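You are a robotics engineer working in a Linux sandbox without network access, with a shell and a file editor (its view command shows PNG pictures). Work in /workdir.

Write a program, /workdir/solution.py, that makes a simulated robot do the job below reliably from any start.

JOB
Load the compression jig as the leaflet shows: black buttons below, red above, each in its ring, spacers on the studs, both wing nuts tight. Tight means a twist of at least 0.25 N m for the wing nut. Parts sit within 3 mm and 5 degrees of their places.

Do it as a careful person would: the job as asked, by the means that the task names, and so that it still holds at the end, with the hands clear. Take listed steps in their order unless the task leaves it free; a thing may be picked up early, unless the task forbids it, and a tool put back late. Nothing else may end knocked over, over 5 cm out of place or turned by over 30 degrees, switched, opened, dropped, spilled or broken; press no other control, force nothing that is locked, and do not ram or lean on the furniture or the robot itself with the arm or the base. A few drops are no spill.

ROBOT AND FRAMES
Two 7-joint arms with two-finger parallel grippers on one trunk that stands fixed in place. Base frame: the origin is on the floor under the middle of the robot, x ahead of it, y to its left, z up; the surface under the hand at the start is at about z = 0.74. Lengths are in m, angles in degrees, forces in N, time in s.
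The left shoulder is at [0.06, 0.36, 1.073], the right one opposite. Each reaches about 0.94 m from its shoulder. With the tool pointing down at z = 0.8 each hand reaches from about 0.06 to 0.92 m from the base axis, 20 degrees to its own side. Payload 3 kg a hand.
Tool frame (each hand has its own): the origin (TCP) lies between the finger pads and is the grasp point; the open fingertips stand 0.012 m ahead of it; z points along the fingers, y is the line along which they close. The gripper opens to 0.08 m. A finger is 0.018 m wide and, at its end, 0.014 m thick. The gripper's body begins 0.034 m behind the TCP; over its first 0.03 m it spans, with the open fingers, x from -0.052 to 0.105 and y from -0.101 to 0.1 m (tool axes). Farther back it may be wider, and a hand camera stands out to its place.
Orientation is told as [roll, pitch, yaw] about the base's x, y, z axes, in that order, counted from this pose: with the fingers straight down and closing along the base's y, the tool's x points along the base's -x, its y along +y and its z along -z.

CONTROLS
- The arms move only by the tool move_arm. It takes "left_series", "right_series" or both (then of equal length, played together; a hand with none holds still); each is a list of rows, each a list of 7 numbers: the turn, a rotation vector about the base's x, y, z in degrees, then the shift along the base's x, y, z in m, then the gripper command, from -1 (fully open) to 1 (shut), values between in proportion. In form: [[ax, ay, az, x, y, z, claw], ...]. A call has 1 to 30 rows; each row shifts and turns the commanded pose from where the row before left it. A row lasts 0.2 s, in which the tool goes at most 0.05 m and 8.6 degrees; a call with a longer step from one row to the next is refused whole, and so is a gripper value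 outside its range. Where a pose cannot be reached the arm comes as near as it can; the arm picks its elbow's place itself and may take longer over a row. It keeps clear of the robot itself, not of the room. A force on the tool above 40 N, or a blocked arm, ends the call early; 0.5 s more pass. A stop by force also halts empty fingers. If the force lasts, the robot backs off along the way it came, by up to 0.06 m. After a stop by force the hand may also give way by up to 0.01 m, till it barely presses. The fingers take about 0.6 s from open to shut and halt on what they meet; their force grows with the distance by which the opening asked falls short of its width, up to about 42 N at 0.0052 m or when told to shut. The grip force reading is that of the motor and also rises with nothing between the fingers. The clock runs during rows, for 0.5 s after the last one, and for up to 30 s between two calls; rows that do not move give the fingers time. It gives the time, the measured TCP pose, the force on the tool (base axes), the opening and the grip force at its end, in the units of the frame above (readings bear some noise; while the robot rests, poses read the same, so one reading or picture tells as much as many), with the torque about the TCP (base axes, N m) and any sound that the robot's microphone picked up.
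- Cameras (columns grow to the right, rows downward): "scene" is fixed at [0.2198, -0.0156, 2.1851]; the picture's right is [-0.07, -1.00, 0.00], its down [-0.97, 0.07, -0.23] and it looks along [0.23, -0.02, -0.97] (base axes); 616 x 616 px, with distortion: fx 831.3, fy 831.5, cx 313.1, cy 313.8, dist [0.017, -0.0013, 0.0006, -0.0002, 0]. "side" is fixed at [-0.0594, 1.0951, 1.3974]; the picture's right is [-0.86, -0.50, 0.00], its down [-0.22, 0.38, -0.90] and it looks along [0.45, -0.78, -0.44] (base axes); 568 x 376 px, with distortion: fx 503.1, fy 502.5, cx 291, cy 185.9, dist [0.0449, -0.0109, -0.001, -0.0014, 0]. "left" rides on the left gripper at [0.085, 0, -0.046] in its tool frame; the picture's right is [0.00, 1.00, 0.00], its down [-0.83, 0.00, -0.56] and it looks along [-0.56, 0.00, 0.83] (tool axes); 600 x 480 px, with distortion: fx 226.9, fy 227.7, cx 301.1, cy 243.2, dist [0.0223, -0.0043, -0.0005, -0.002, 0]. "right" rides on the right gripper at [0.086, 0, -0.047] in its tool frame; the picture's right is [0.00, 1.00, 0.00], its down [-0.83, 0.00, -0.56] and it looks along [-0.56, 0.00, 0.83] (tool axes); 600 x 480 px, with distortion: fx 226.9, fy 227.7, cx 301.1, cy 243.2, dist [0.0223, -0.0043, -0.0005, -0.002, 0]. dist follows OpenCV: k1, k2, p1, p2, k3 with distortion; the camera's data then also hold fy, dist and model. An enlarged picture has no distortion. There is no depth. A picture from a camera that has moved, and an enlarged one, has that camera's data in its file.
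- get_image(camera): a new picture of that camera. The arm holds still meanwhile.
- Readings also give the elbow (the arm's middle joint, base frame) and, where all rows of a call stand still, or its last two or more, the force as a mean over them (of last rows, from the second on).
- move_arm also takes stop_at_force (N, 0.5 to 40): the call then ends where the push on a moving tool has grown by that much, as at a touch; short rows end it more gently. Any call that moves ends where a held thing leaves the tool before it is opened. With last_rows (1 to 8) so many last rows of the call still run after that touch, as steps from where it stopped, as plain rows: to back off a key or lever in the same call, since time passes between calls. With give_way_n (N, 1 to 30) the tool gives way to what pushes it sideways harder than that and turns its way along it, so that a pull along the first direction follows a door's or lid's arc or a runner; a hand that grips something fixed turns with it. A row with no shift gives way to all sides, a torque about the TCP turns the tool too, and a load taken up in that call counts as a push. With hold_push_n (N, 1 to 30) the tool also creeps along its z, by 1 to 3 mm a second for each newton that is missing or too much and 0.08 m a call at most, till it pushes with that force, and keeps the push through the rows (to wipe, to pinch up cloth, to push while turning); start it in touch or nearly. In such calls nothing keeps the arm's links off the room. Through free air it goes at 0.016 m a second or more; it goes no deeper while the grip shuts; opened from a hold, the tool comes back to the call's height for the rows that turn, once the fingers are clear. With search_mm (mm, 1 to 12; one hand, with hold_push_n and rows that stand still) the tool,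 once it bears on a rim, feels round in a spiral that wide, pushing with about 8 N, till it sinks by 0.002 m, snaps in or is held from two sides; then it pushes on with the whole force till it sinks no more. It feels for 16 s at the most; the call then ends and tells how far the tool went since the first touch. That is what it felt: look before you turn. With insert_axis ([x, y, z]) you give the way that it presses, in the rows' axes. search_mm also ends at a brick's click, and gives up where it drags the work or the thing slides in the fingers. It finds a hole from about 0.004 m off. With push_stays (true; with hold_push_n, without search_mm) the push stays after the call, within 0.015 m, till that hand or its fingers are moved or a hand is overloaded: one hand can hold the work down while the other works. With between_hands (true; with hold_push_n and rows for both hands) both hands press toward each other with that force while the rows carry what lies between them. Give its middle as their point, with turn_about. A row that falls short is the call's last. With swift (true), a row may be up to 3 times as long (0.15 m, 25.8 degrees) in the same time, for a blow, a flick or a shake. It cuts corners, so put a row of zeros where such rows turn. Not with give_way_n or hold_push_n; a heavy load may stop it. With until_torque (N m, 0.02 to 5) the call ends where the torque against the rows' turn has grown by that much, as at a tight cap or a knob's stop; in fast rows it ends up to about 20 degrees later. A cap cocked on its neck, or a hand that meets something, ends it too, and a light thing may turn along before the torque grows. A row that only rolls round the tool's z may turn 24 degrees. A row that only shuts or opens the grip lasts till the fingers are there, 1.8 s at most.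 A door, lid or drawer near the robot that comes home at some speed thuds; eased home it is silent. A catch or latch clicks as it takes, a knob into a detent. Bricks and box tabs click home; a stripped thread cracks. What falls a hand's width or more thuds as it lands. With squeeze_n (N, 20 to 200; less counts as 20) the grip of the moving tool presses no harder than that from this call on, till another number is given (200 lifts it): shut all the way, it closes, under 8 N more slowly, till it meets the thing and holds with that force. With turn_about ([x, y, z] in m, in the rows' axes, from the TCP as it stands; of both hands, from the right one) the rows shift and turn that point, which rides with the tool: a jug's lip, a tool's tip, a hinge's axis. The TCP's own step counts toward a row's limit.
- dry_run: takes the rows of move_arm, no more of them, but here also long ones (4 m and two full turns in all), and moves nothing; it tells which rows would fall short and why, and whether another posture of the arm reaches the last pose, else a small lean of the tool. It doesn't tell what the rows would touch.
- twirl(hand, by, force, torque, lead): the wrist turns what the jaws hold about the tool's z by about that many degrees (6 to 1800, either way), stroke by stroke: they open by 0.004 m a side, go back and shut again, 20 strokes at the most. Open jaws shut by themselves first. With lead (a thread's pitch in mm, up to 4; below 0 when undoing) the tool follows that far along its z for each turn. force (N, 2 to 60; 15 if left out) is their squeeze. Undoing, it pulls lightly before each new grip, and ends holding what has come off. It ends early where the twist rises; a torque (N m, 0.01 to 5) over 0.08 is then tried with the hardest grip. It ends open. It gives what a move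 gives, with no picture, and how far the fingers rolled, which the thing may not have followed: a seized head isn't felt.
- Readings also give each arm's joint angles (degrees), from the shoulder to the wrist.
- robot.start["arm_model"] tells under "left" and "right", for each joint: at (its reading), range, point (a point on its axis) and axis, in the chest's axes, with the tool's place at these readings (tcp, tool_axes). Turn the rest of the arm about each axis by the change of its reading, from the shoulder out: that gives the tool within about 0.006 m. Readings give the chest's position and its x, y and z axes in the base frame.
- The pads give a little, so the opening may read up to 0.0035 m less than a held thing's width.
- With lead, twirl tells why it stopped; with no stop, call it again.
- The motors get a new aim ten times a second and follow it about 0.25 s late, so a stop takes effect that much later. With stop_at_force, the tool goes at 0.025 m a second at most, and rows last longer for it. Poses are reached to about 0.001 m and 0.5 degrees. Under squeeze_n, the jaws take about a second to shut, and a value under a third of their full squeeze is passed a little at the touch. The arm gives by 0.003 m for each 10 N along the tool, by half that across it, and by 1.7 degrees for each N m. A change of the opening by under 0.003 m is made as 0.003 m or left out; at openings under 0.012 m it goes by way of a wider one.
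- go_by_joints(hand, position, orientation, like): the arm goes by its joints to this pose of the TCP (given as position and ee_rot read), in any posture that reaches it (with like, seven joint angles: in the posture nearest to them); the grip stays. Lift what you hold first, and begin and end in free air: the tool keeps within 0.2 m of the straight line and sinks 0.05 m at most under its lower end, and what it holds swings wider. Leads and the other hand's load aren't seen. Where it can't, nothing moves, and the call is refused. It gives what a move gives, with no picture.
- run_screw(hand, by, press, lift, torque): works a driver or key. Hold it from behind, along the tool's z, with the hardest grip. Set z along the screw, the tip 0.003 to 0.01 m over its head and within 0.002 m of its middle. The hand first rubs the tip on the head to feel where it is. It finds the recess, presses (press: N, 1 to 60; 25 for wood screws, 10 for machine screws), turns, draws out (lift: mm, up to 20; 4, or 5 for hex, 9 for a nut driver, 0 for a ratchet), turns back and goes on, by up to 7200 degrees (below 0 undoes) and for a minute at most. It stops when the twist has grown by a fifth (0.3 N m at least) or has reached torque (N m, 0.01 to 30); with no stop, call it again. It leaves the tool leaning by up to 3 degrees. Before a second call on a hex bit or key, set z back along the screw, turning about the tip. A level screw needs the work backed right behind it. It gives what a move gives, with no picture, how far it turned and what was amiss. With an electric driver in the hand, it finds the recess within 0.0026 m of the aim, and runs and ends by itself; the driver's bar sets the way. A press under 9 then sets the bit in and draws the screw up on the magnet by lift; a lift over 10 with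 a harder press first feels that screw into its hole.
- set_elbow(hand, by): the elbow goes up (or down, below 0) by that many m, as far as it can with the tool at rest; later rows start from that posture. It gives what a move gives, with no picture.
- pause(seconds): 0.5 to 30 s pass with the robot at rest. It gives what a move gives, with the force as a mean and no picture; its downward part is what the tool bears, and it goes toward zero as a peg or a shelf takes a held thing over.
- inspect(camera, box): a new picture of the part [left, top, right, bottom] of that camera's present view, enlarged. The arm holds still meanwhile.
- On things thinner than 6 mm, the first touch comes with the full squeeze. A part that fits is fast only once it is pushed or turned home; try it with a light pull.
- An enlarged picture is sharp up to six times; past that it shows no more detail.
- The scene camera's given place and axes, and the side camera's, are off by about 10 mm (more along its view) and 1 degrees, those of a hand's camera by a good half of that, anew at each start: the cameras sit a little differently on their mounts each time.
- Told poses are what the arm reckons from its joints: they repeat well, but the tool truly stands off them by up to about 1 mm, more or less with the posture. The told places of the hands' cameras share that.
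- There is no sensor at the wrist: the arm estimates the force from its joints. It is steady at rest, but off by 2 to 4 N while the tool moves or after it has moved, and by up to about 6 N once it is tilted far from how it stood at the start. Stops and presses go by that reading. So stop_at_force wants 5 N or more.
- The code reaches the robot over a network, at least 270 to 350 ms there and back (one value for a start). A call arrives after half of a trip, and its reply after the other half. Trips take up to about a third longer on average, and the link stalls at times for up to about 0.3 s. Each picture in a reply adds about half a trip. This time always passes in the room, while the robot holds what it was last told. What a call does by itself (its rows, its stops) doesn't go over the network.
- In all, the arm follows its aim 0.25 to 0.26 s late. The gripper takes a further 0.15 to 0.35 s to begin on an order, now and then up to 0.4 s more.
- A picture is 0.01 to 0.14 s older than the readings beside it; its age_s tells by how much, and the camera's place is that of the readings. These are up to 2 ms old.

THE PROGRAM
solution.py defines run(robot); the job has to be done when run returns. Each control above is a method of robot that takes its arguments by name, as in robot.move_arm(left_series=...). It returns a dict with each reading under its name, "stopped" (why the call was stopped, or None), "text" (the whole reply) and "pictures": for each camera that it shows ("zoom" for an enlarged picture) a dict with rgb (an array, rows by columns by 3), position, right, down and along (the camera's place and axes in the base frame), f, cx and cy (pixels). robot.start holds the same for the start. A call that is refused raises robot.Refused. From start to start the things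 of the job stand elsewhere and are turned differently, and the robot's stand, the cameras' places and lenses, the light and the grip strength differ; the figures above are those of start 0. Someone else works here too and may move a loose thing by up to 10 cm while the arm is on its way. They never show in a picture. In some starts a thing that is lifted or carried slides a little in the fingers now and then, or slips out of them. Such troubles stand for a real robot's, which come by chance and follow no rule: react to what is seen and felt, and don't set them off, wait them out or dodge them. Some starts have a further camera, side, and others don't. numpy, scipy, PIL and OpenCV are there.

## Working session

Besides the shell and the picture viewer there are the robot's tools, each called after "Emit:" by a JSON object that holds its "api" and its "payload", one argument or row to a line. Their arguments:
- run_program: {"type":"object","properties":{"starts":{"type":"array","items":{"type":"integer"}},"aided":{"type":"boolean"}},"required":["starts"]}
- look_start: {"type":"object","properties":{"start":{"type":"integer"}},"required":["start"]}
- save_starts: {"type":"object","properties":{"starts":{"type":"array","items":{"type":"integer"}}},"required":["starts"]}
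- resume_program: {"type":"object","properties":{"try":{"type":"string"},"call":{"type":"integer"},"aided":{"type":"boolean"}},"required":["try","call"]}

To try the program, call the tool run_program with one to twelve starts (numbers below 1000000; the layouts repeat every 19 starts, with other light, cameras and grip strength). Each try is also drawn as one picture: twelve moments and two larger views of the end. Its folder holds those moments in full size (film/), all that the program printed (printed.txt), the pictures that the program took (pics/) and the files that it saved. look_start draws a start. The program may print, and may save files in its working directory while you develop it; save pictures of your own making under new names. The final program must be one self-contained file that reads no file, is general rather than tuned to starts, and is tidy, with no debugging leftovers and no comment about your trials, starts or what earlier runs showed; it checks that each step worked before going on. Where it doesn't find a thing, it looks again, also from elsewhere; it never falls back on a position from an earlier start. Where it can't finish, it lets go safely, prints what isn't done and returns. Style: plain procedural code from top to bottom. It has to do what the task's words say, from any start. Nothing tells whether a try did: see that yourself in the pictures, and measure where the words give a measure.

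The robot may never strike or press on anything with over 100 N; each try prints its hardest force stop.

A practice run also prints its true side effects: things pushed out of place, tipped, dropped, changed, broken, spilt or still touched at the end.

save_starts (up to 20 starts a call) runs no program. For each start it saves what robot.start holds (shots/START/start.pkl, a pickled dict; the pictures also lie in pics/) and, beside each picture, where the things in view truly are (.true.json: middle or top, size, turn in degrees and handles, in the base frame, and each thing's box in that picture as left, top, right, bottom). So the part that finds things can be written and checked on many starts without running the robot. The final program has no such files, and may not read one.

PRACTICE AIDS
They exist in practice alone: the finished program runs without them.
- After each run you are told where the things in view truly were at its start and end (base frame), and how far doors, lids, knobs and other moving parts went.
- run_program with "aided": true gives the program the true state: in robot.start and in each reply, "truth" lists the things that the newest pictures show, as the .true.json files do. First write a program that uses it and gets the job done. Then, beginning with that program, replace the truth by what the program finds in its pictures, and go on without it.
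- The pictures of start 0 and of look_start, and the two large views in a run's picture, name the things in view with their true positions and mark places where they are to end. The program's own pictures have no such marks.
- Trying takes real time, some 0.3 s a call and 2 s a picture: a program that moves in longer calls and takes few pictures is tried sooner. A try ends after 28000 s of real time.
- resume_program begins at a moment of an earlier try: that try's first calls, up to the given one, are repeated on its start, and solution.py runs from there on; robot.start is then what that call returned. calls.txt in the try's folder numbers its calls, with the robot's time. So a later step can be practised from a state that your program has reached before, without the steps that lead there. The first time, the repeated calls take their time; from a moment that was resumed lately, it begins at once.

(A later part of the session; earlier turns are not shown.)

View /workdir/dev/scene_0.png

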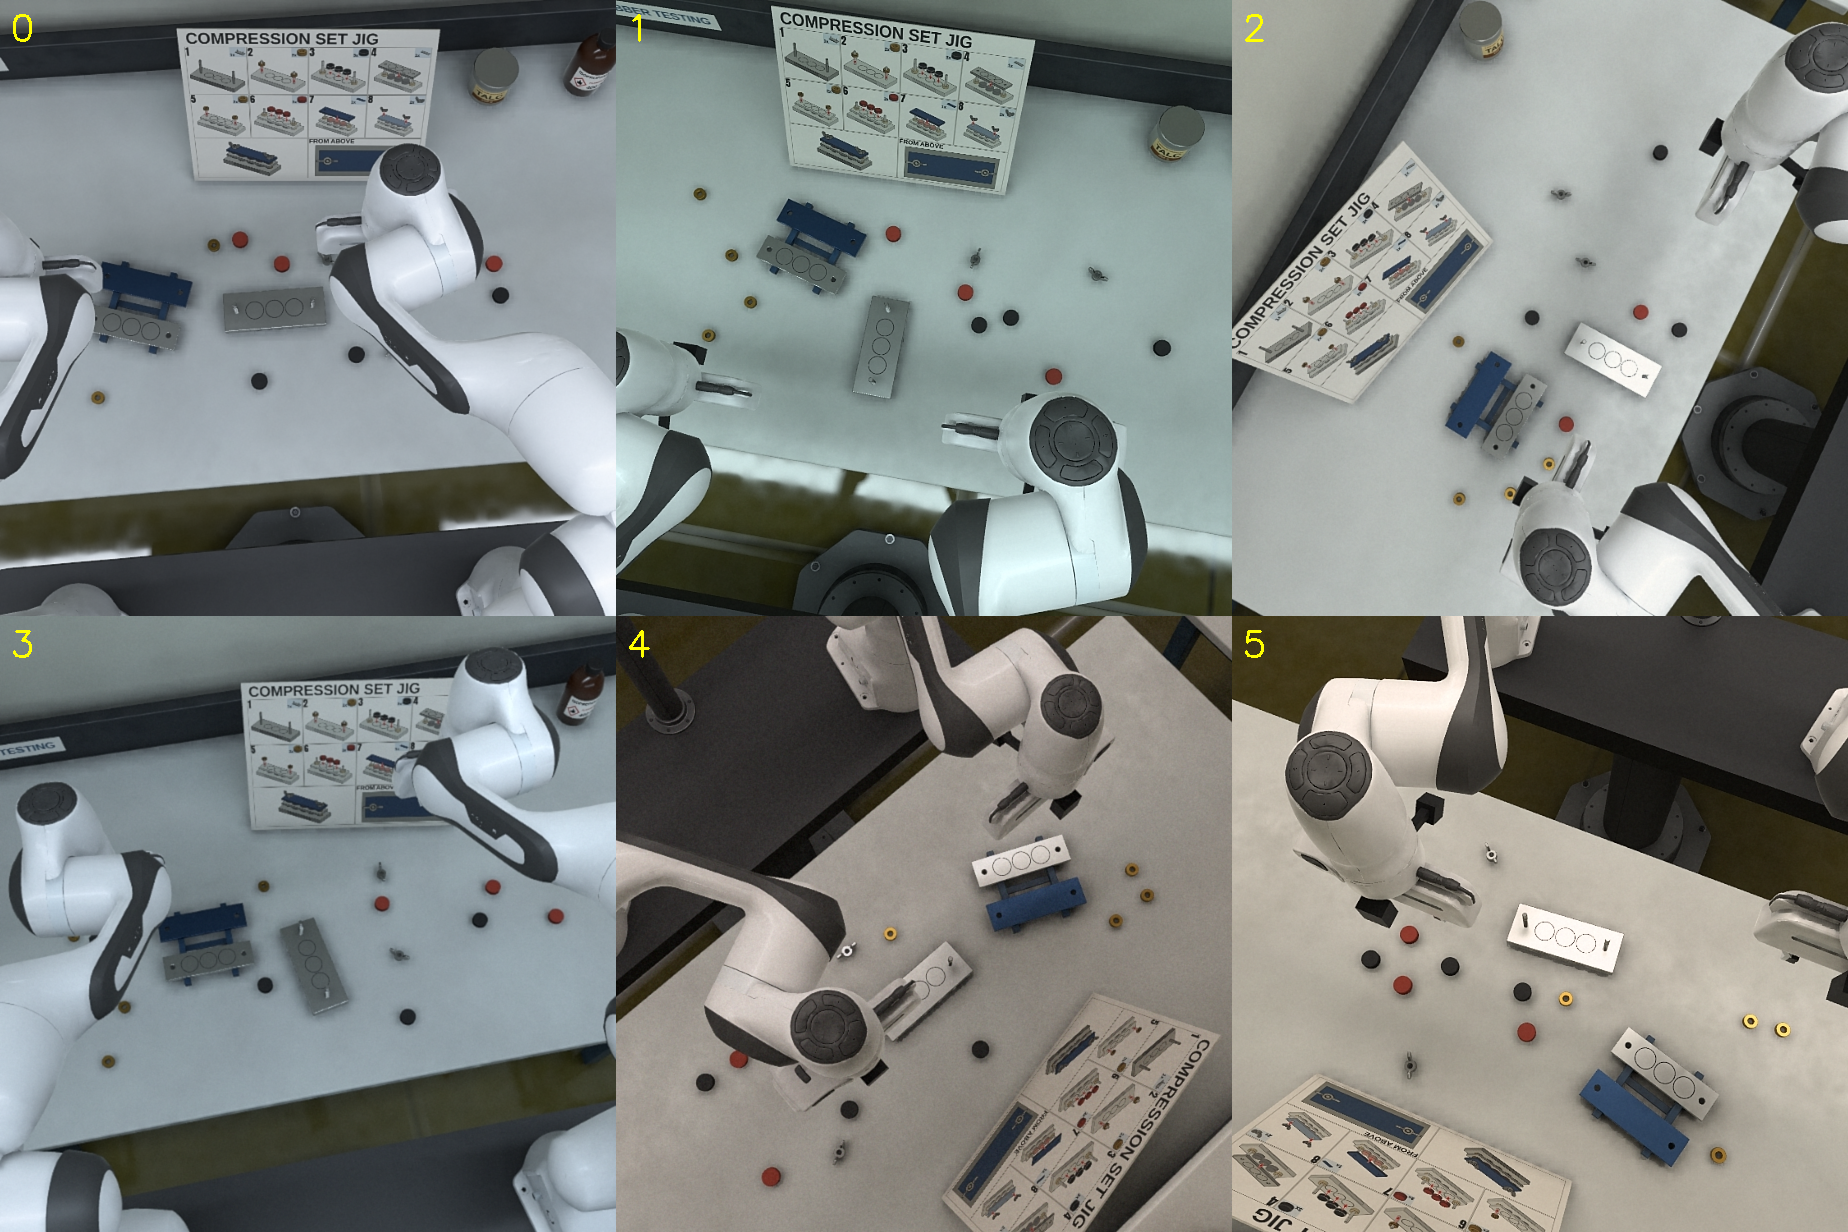

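View /workdir/dev/scene_6.png

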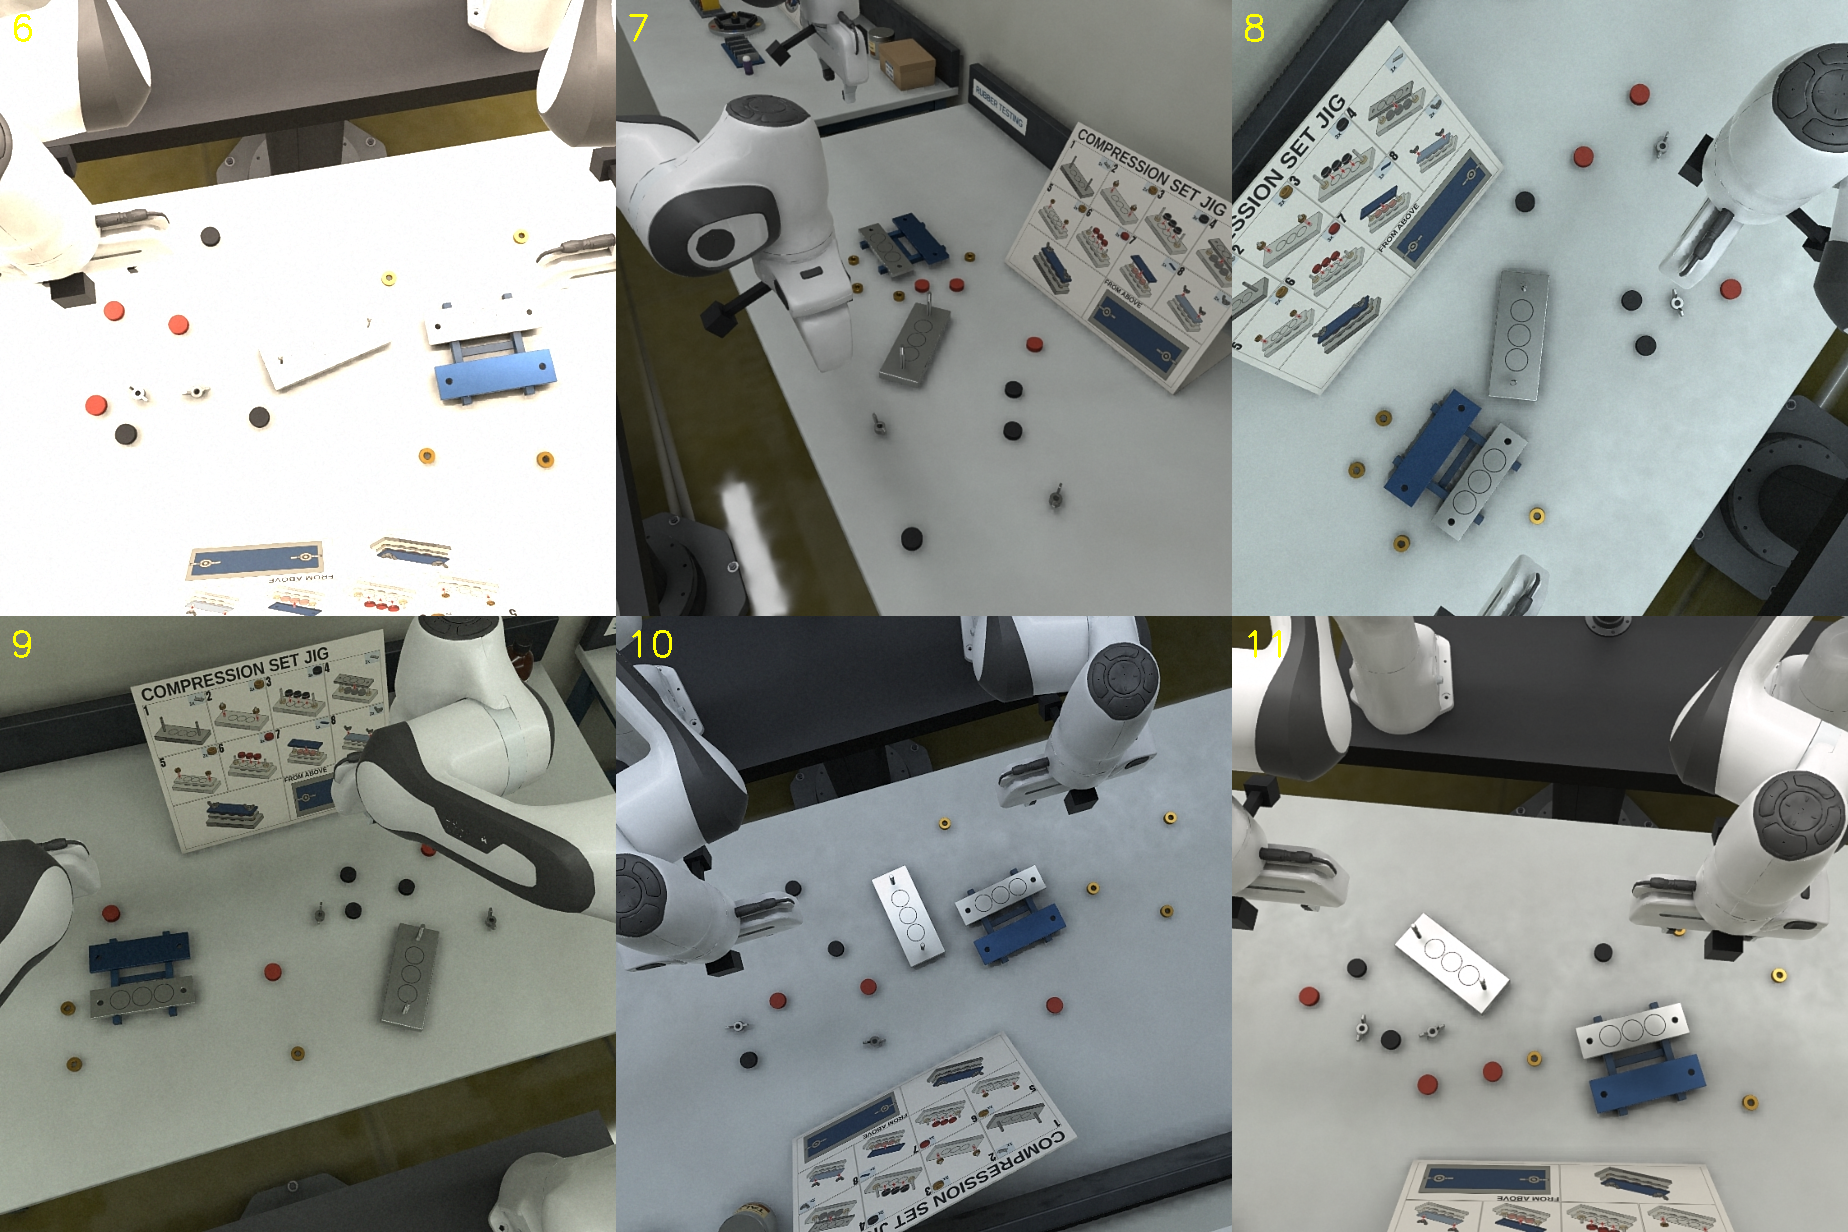

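View /workdir/dev/scene_12.png

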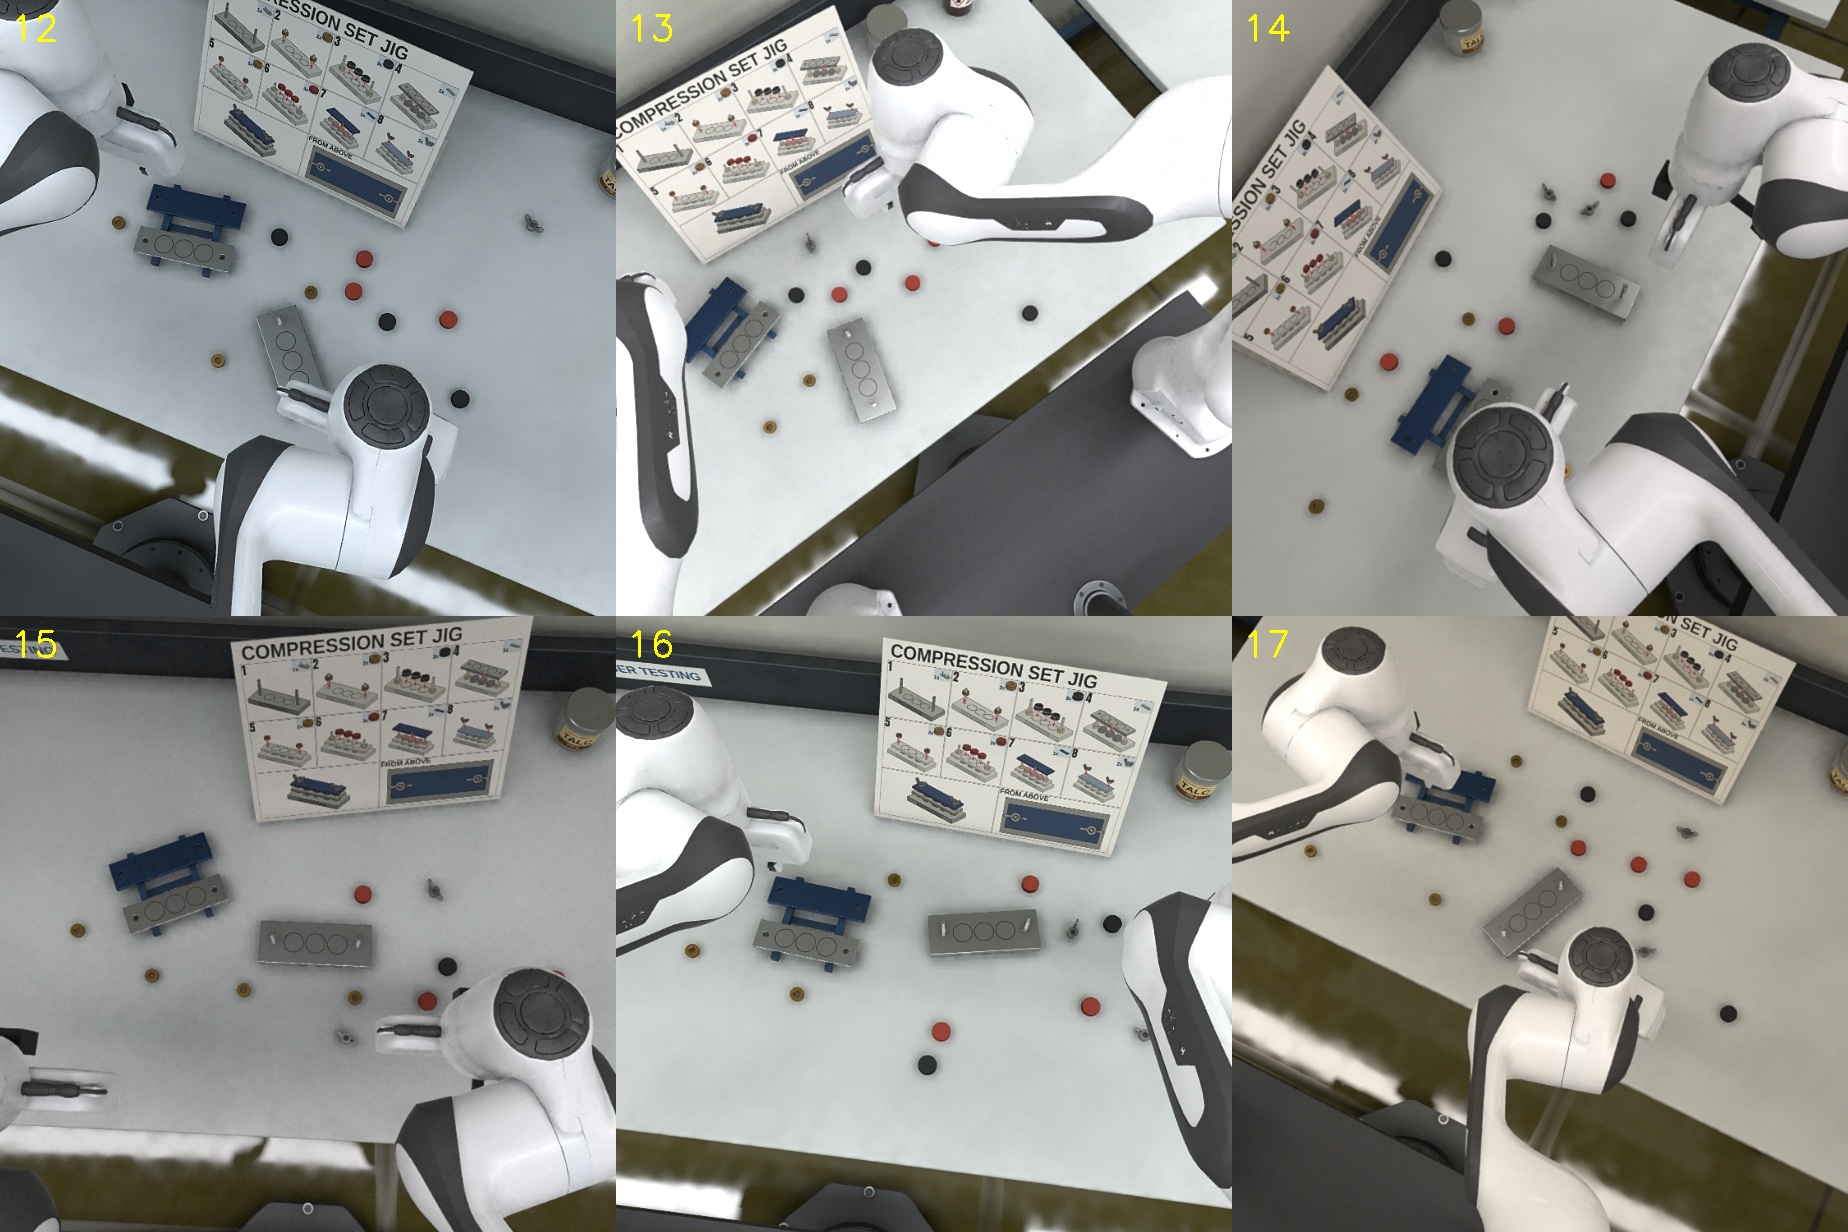

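```bash
cd /workdir; cat > dev/mont2.py <<'E'
import pickle, json, glob, numpy as np, cv2
for cam in ['left','right']:
  ims=[]
  for s in range(19):
    st=pickle.load(open(f'shots/{s}/start.pkl','rb'))
    im=st['pictures'][cam]['rgb'][:,:,::-1].copy()
    cv2.putText(im,str(s),(10,40),0,1.2,(0,255,255),2)
    ims.append(cv2.resize(im,(450,360),interpolation=cv2.INTER_AREA))
  ims.append(np.zeros_like(ims[0]))
  cv2.imwrite(f'dev/{cam}_all.png',np.vstack([np.hstack(ims[k:k+4]) for k in range(0,20,4)]))
E
python3 dev/mont2.py
cat > solution.py <<'E'
import numpy as np, cv2
def run(robot):
    print(dir(robot))
    r=robot.inspect(camera='scene', box=[225,0,535,215])
    print(r['text']); print({k:v for k,v in r['pictures']['zoom'].items() if k!='rgb'}, r['pictures']['zoom']['rgb'].shape)
    r=robot.inspect(camera='scene', box=[235,40,385,160])
    r=robot.inspect(camera='scene', box=[375,30,525,150])
    r=robot.inspect(camera='scene', box=[375,120,525,200])
    r=robot.inspect(camera='scene', box=[250,290,380,370])
    r=robot.get_image(camera='left')
    print(r['text'], r.keys(), r['pictures'].keys())
    r=robot.move_arm(left_series=[[0,0,0,0.04,0,-0.02,-1]]*4)
    print(r['text'], r.keys(), r['pictures'].keys())
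    r=robot.inspect(camera='left', box=[150,50,450,290])
    print({k:v for k,v in r['pictures']['zoom'].items() if k!='rgb'}, r['pictures']['zoom']['rgb'].shape)
    r=robot.inspect(camera='left', box=[250,150,350,230])
    print({k:v for k,v in r['pictures']['zoom'].items() if k!='rgb'}, r['pictures']['zoom']['rgb'].shape)
    r=robot.inspect(camera='left', box=[0,0,600,480])
    print({k:v for k,v in r['pictures']['zoom'].items() if k!='rgb'}, r['pictures']['zoom']['rgb'].shape)
    r=robot.dry_run(left_series=[[0,0,0,0.4,0,-0.02,-1]]*2)
    print(r)
    r=robot.pause(seconds=0.5)
    print(r)
E
```

```text
(no output)
```

Emit:
{"api": "run_program", "payload": {
  "starts": [15]
}}

```text
start 15: the program ran to its end; ended at 7 s after 12 calls; force stops 0; side effects: none; picture: runs/002_start15/film.png
truly, at the start (base frame, m): compression jig middle [0.718, 0.0, 0.776], turned -90.0 degrees; spacer ring middle [0.635, -0.067, 0.745], turned 58.0 degrees; spacer ring middle [0.724, 0.388, 0.745], turned 139.0 degrees; rubber button middle [0.692, -0.214, 0.746], turned 111.0 degrees; rubber button middle [0.549, -0.282, 0.746], turned 29.0 degrees; rubber button middle [0.536, -0.362, 0.746], turned 81.0 degrees; middle plate middle [0.772, 0.23, 0.758], turned -66.0 degrees; spacer ring middle [0.639, 0.111, 0.745], turned -120.0 degrees; spacer ring middle [0.656, 0.259, 0.745], turned -95.0 degrees; rubber button middle [0.807, -0.075, 0.746], turned -49.0 degrees; rubber button middle [0.635, -0.182, 0.746], turned -54.0 degrees; rubber button middle [0.679, -0.385, 0.746], turned -133.0 degrees; top plate middle [0.846, 0.262, 0.758], turned -66.0 degrees; wing nut middle [0.571, -0.055, 0.75], turned -117.0 degrees; wing nut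 middle [0.818, -0.192, 0.75], turned -147.0 degrees
truly, at the end (base frame, m): compression jig middle [0.718, 0.0, 0.776], turned -90.0 degrees; spacer ring middle [0.635, -0.067, 0.745], turned 58.0 degrees; spacer ring middle [0.724, 0.388, 0.745], turned 139.0 degrees; rubber button middle [0.692, -0.214, 0.746], turned 111.0 degrees; rubber button middle [0.549, -0.282, 0.746], turned 29.0 degrees; rubber button middle [0.536, -0.362, 0.746], turned 81.0 degrees; middle plate middle [0.772, 0.23, 0.758], turned -66.0 degrees; spacer ring middle [0.639, 0.111, 0.745], turned -120.0 degrees; spacer ring middle [0.656, 0.259, 0.745], turned -95.0 degrees; rubber button middle [0.807, -0.075, 0.746], turned -49.0 degrees; rubber button middle [0.635, -0.182, 0.746], turned -54.0 degrees; rubber button middle [0.679, -0.385, 0.746], turned -133.0 degrees; top plate middle [0.846, 0.262, 0.758], turned -66.0 degrees; wing nut middle [0.571, -0.055, 0.75], turned -117.0 degrees; wing nut middle [0.818, -0.192, 0.75], turned -147.0 degrees; plate rest middle [0.809, 0.246, 0.747], turned -66.0 degrees
7, 'age_s': 0.018} (479, 600, 3)
{'position': array([0.55  , 0.2706, 1.0606]), 'right': array([-2.e-04,  1.e+00, -1.e-04]), 'down': array([8.273e-01, 3.000e-04, 5.617e-01]), 'along': array([ 0.5617, -0.    , -0.8273]), 'f': 1363.7, 'cx': 306.0, 'cy': 556.6, 'age_s': 0.042} (479, 600, 3)
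{'position': array([0.55  , 0.2706, 1.0606]), 'right': array([-2.e-04,  1.e+00, -2.e-04]), 'down': array([8.272e-01, 3.000e-04, 5.618e-01]), 'along': array([ 0.5618, -0.    , -0.8272]), 'f': 231.5, 'cx': 298.8, 'cy': 242.0, 'age_s': 0.049} (479, 600, 3)
{'stopped': None, 'text': 'left hand would fall short: row 1, 2 (row 1: the arm is stretched; short by 0.187 m and 0.0 degrees; no clear posture reaches the last pose from here)', 'left hand would fall short': 'row 1, 2 (row 1: the arm is stretched; short by 0.187 m and 0.0 degrees; no clear posture reaches the last pose from here)', 'pictures': {}}
{'stopped': None, 'text': 'clock: 7.1\nleft_position: [0.6354, 0.2724, 1.0127]\nleft_ee_rot: [0.0, 0.0, 0.0]\nleft_ft_force: [0.4, 0.0, -1.2]\nleft_mean force: [0.36, 0.06, -1.17]\nleft_moment: [0.0, 0.06, -0.06]\nleft_width: 0.08\nleft_finger_force: 0.1\nleft_joint angles: [2.8, 9.2, 6.1, 115.7, -1.2, 55.1, 9.5]\nleft_elbow: [0.1911, 0.345, 1.372]\nright_position: [0.548, -0.1741, 1.0044]\nright_ee_rot: [0.0, -0.1, 0.1]\nright_ft_force: [0.5, 0.6, -0.8]\nright_mean force: [0.45, 0.63, -0.79]\nright_moment: [-0.02, -0.05, -0.01]\nright_width: 0.08\nright_finger_force: 0.1\nright_joint angles: [14.7, 0.2, 6.1, 128.8, -0.1, 50.9, 20.8]\nright_elbow: [0.138, -0.3298, 1.3889]\nchest position: [-0.0001, 0.0, 1.0732]\nchest axes: [[1.0, 0.0, 0.0], [0.0, 1.0, 0.0], [0.0, 0.0, 1.0]]', 'clock': 7.1, 'left_position': [0.6354, 0.2724, 1.0127], 'left_ee_rot': [0.0, 0.0, 0.0], 'left_ft_force': [0.4, 0.0, -1.2], 'left_mean force': [0.36, 0.06, -1.17], 'left_moment': [0.0, 0.06, -0.06], 'left_width': 0.08, 'left_finger_force': 0.1, 'left_joint angles': [2.8, 9.2, 6.1, 115.7, -1.2, 55.1, 9.5], 'left_elbow': [0.1911, 0.345, 1.372], 'right_position': [0.548, -0.1741, 1.0044], 'right_ee_rot': [0.0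, -0.1, 0.1], 'right_ft_force': [0.5, 0.6, -0.8], 'right_mean force': [0.45, 0.63, -0.79], 'right_moment': [-0.02, -0.05, -0.01], 'right_width': 0.08, 'right_finger_force': 0.1, 'right_joint angles': [14.7, 0.2, 6.1, 128.8, -0.1, 50.9, 20.8], 'right_elbow': [0.138, -0.3298, 1.3889], 'chest position': [-0.0001, 0.0, 1.0732], 'chest axes': [[1.0, 0.0, 0.0], [0.0, 1.0, 0.0], [0.0, 0.0, 1.0]], 'pictures': {}}
```

View /workdir/dev/right_all.png

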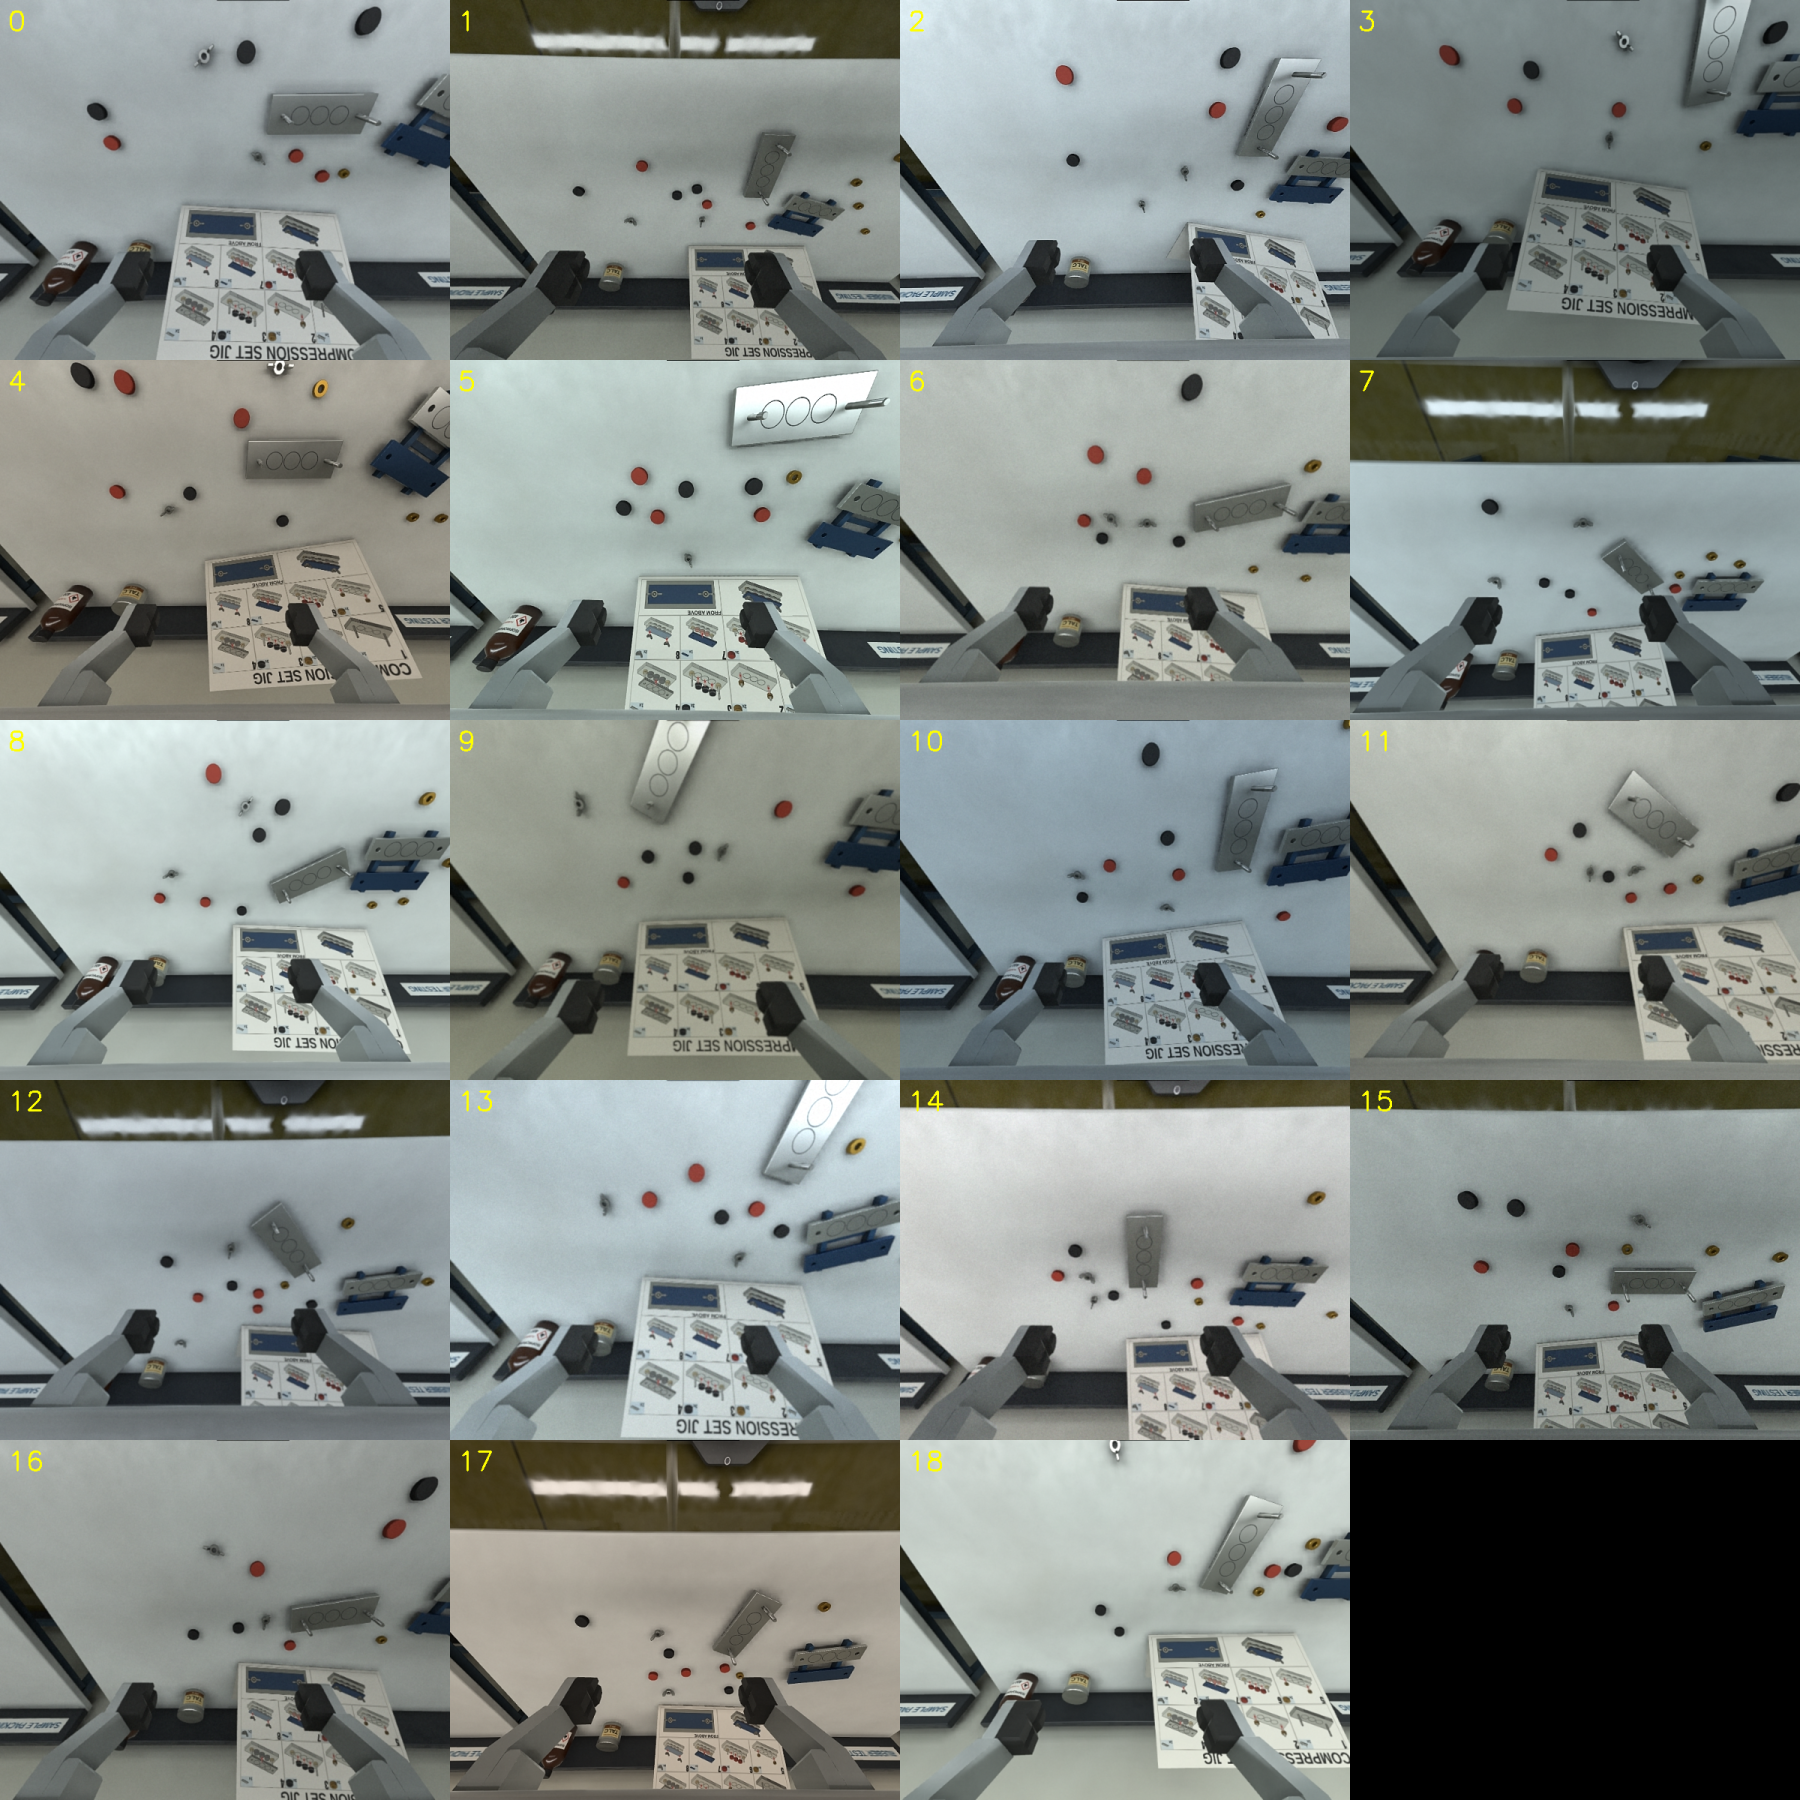

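```bash
cd /workdir; ls -R runs | head -60; cat runs/002_start15/calls.txt; head -c 5000 runs/002_start15/printed.txt
```

```text
runs:
002_start15

runs/002_start15:
calls.txt
film
film.png
pics
printed.txt
solution.py

runs/002_start15/film:
00_0s.png
01_0s.png
02_0s.png
03_5s.png
04_5s.png
05_5s.png
06_5s.png
07_5s.png
08_5s.png
09_7s.png
10_7s.png
11_7s.png

runs/002_start15/pics:
000_left.json
000_left.png
000_right.json
000_right.png
000_scene.json
000_scene.png
000_side.json
000_side.png
001_zoom.json
001_zoom.png
002_zoom.json
002_zoom.png
003_zoom.json
003_zoom.png
004_zoom.json
004_zoom.png
005_zoom.json
005_zoom.png
006_left.json
006_left.png
008_zoom.json
008_zoom.png
009_zoom.json
009_zoom.png
010_zoom.json
010_zoom.png
1 0.2 s inspect
2 0.6 s inspect
3 1.0 s inspect
4 1.5 s inspect
5 1.9 s inspect
6 2.3 s get_image
7 4.0 s move_arm
8 4.3 s inspect
9 4.8 s inspect
10 5.3 s inspect
11 5.8 s dry_run
12 7.1 s pause
['Refused', '__class__', '__delattr__', '__dict__', '__dir__', '__doc__', '__eq__', '__firstlineno__', '__format__', '__ge__', '__getattr__', '__getattribute__', '__getstate__', '__gt__', '__hash__', '__init__', '__init_subclass__', '__le__', '__lt__', '__module__', '__ne__', '__new__', '__reduce__', '__reduce_ex__', '__repr__', '__setattr__', '__sizeof__', '__static_attributes__', '__str__', '__subclasshook__', '__weakref__', '_answer', '_n', 'start']
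1.99 times; it has an f, cx and cy of its own
{'position': array([ 0.4796, -0.012 ,  1.7833]), 'right': array([ 0.0391, -0.9992,  0.    ]), 'down': array([-0.9648, -0.0377, -0.2602]), 'along': array([ 0.26  ,  0.0102, -0.9656]), 'f': 1276.3, 'cx': 175.1, 'cy': 626.2, 'age_s': 0.098} (616, 616, 3)
taken dict_keys(['stopped', 'text', 'taken', 'pictures']) dict_keys(['left'])
clock: 4.0
left_position: [0.6357, 0.2726, 1.0131]
left_ee_rot: [0.0, 0.2, 0.0]
left_ft_force: [-0.3, 0.6, -0.7]
left_moment: [0.0, -0.09, -0.08]
left_width: 0.08
left_finger_force: 0.0
left_joint angles: [2.8, 9.4, 6.1, 115.4, -1.2, 55.5, 9.4]
left_elbow: [0.1919, 0.3452, 1.371]
right_position: [0.5476, -0.1742, 1.0047]
right_ee_rot: [0.0, -0.1, 0.1]
right_ft_force: [0.8, 0.2, -0.4]
right_moment: [0.11, 0.0, 0.04]
right_width: 0.08
right_finger_force: 0.1
right_joint angles: [14.8, 0.1, 6.1, 128.8, -0.1, 50.9, 20.8]
right_elbow: [0.138, -0.3298, 1.3889]
left joints allow a turn about the tool's z of: [220.0, -110.0]
chest position: [-0.0005, -0.0001, 1.0732]
chest axes: [[1.0, 0.0, 0.0004], [0.0, 1.0, 0.0001], [-0.0004, -0.0001, 1.0]] dict_keys(['stopped', 'text', 'clock', 'left_position', 'left_ee_rot', 'left_ft_force', 'left_moment', 'left_width', 'left_finger_force', 'left_joint angles', 'left_elbow', 'right_position', 'right_ee_rot', 'right_ft_force', 'right_moment', 'right_width', 'right_finger_force', 'right_joint angles', 'right_elbow', "left joints allow a turn about the tool's z of", 'chest position', 'chest axes', 'pictures']) dict_keys([])
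{'position': array([0.5501, 0.2707, 1.0606]), 'right': array([-2.e-04,  1.e+00,  1.e-04]), 'down': array([8.278e-01, 2.000e-04, 5.610e-01]), 'along': array([ 5.610e-01,  2.000e-04, -8.278e-01]), 'f': 458.1, 'cx': 300.9, 'cy': 383.7, 'age_s': 0.018} (479, 600, 3)
{'position': array([0.55  , 0.2706, 1.0606]), 'right': array([-2.e-04,  1.e+00, -1.e-04]), 'down': array([8.273e-01, 3.000e-04, 5.617e-01]), 'along': array([ 0.5617, -0.    , -0.8273]), 'f': 1363.7, 'cx': 306.0, 'cy': 556.6, 'age_s': 0.042} (479, 600, 3)
{'position': array([0.55  , 0.2706, 1.0606]), 'right': array([-2.e-04,  1.e+00, -2.e-04]), 'down': array([8.272e-01, 3.000e-04, 5.618e-01]), 'along': array([ 0.5618, -0.    , -0.8272]), 'f': 231.5, 'cx': 298.8, 'cy': 242.0, 'age_s': 0.049} (479, 600, 3)
{'stopped': None, 'text': 'left hand would fall short: row 1, 2 (row 1: the arm is stretched; short by 0.187 m and 0.0 degrees; no clear posture reaches the last pose from here)', 'left hand would fall short': 'row 1, 2 (row 1: the arm is stretched; short by 0.187 m and 0.0 degrees; no clear posture reaches the last pose from here)', 'pictures': {}}
{'stopped': None, 'text': 'clock: 7.1\nleft_position: [0.6354, 0.2724, 1.0127]\nleft_ee_rot: [0.0, 0.0, 0.0]\nleft_ft_force: [0.4, 0.0, -1.2]\nleft_mean force: [0.36, 0.06, -1.17]\nleft_moment: [0.0, 0.06, -0.06]\nleft_width: 0.08\nleft_finger_force: 0.1\nleft_joint angles: [2.8, 9.2, 6.1, 115.7, -1.2, 55.1, 9.5]\nleft_elbow: [0.1911, 0.345, 1.372]\nright_position: [0.548, -0.1741, 1.0044]\nright_ee_rot: [0.0, -0.1, 0.1]\nright_ft_force: [0.5, 0.6, -0.8]\nright_mean force: [0.45, 0.63, -0.79]\nright_moment: [-0.02, -0.05, -0.01]\nright_width: 0.08\nright_finger_force: 0.1\nright_joint angles: [14.7, 0.2, 6.1, 128.8, -0.1, 50.9, 20.8]\nright_elbow: [0.138, -0.3298, 1.3889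]\nchest position: [-0.0001, 0.0, 1.0732]\nchest axes: [[1.0, 0.0, 0.0], [0.0, 1.0, 0.0], [0.0, 0.0, 1.0]]', 'clock': 7.1, 'left_position': [0.6354, 0.2724, 1.0127], 'left_ee_rot': [0.0, 0.0, 0.0], 'left_ft_force': [0.4, 0.0, -1.2], 'left_mean force': [0.36, 0.06, -1.17], 'left_moment': [0.0, 0.06, -0.06], 'left_width': 0.08, 'left_finger_force': 0.1, 'left_joint angles': [2.8, 9.2, 6.1, 115.7, -1.2, 55.1, 9.5], 'left_elbow': [0.1911, 0.345, 1.372], 'right_position': [0.548, -0.1741, 1.0044], 'right_ee_rot': [0.0, -0.1, 0.1], 'right_ft_force': [0.5, 0.6, -0.8], 'right_mean force': [0.45, 0.63, -0.79], 'right_moment': [-0.02, -0.05, -0.01], 'right_width': 0.08, 'right_finger_force': 0.1, 'right_joint angles': [14.7, 0.2, 6.1, 128.8, -0.1, 50.9, 20.8], 'right_elbow': [0.138, -0.3298, 1.3889], 'chest position': [-0.0001, 0.0, 1.0732], 'chest axes': [[1.0, 0.0, 0.0], [0.0, 1.0, 0.0], [0.0, 0.0, 1.0]], 'pictures': {}}
```

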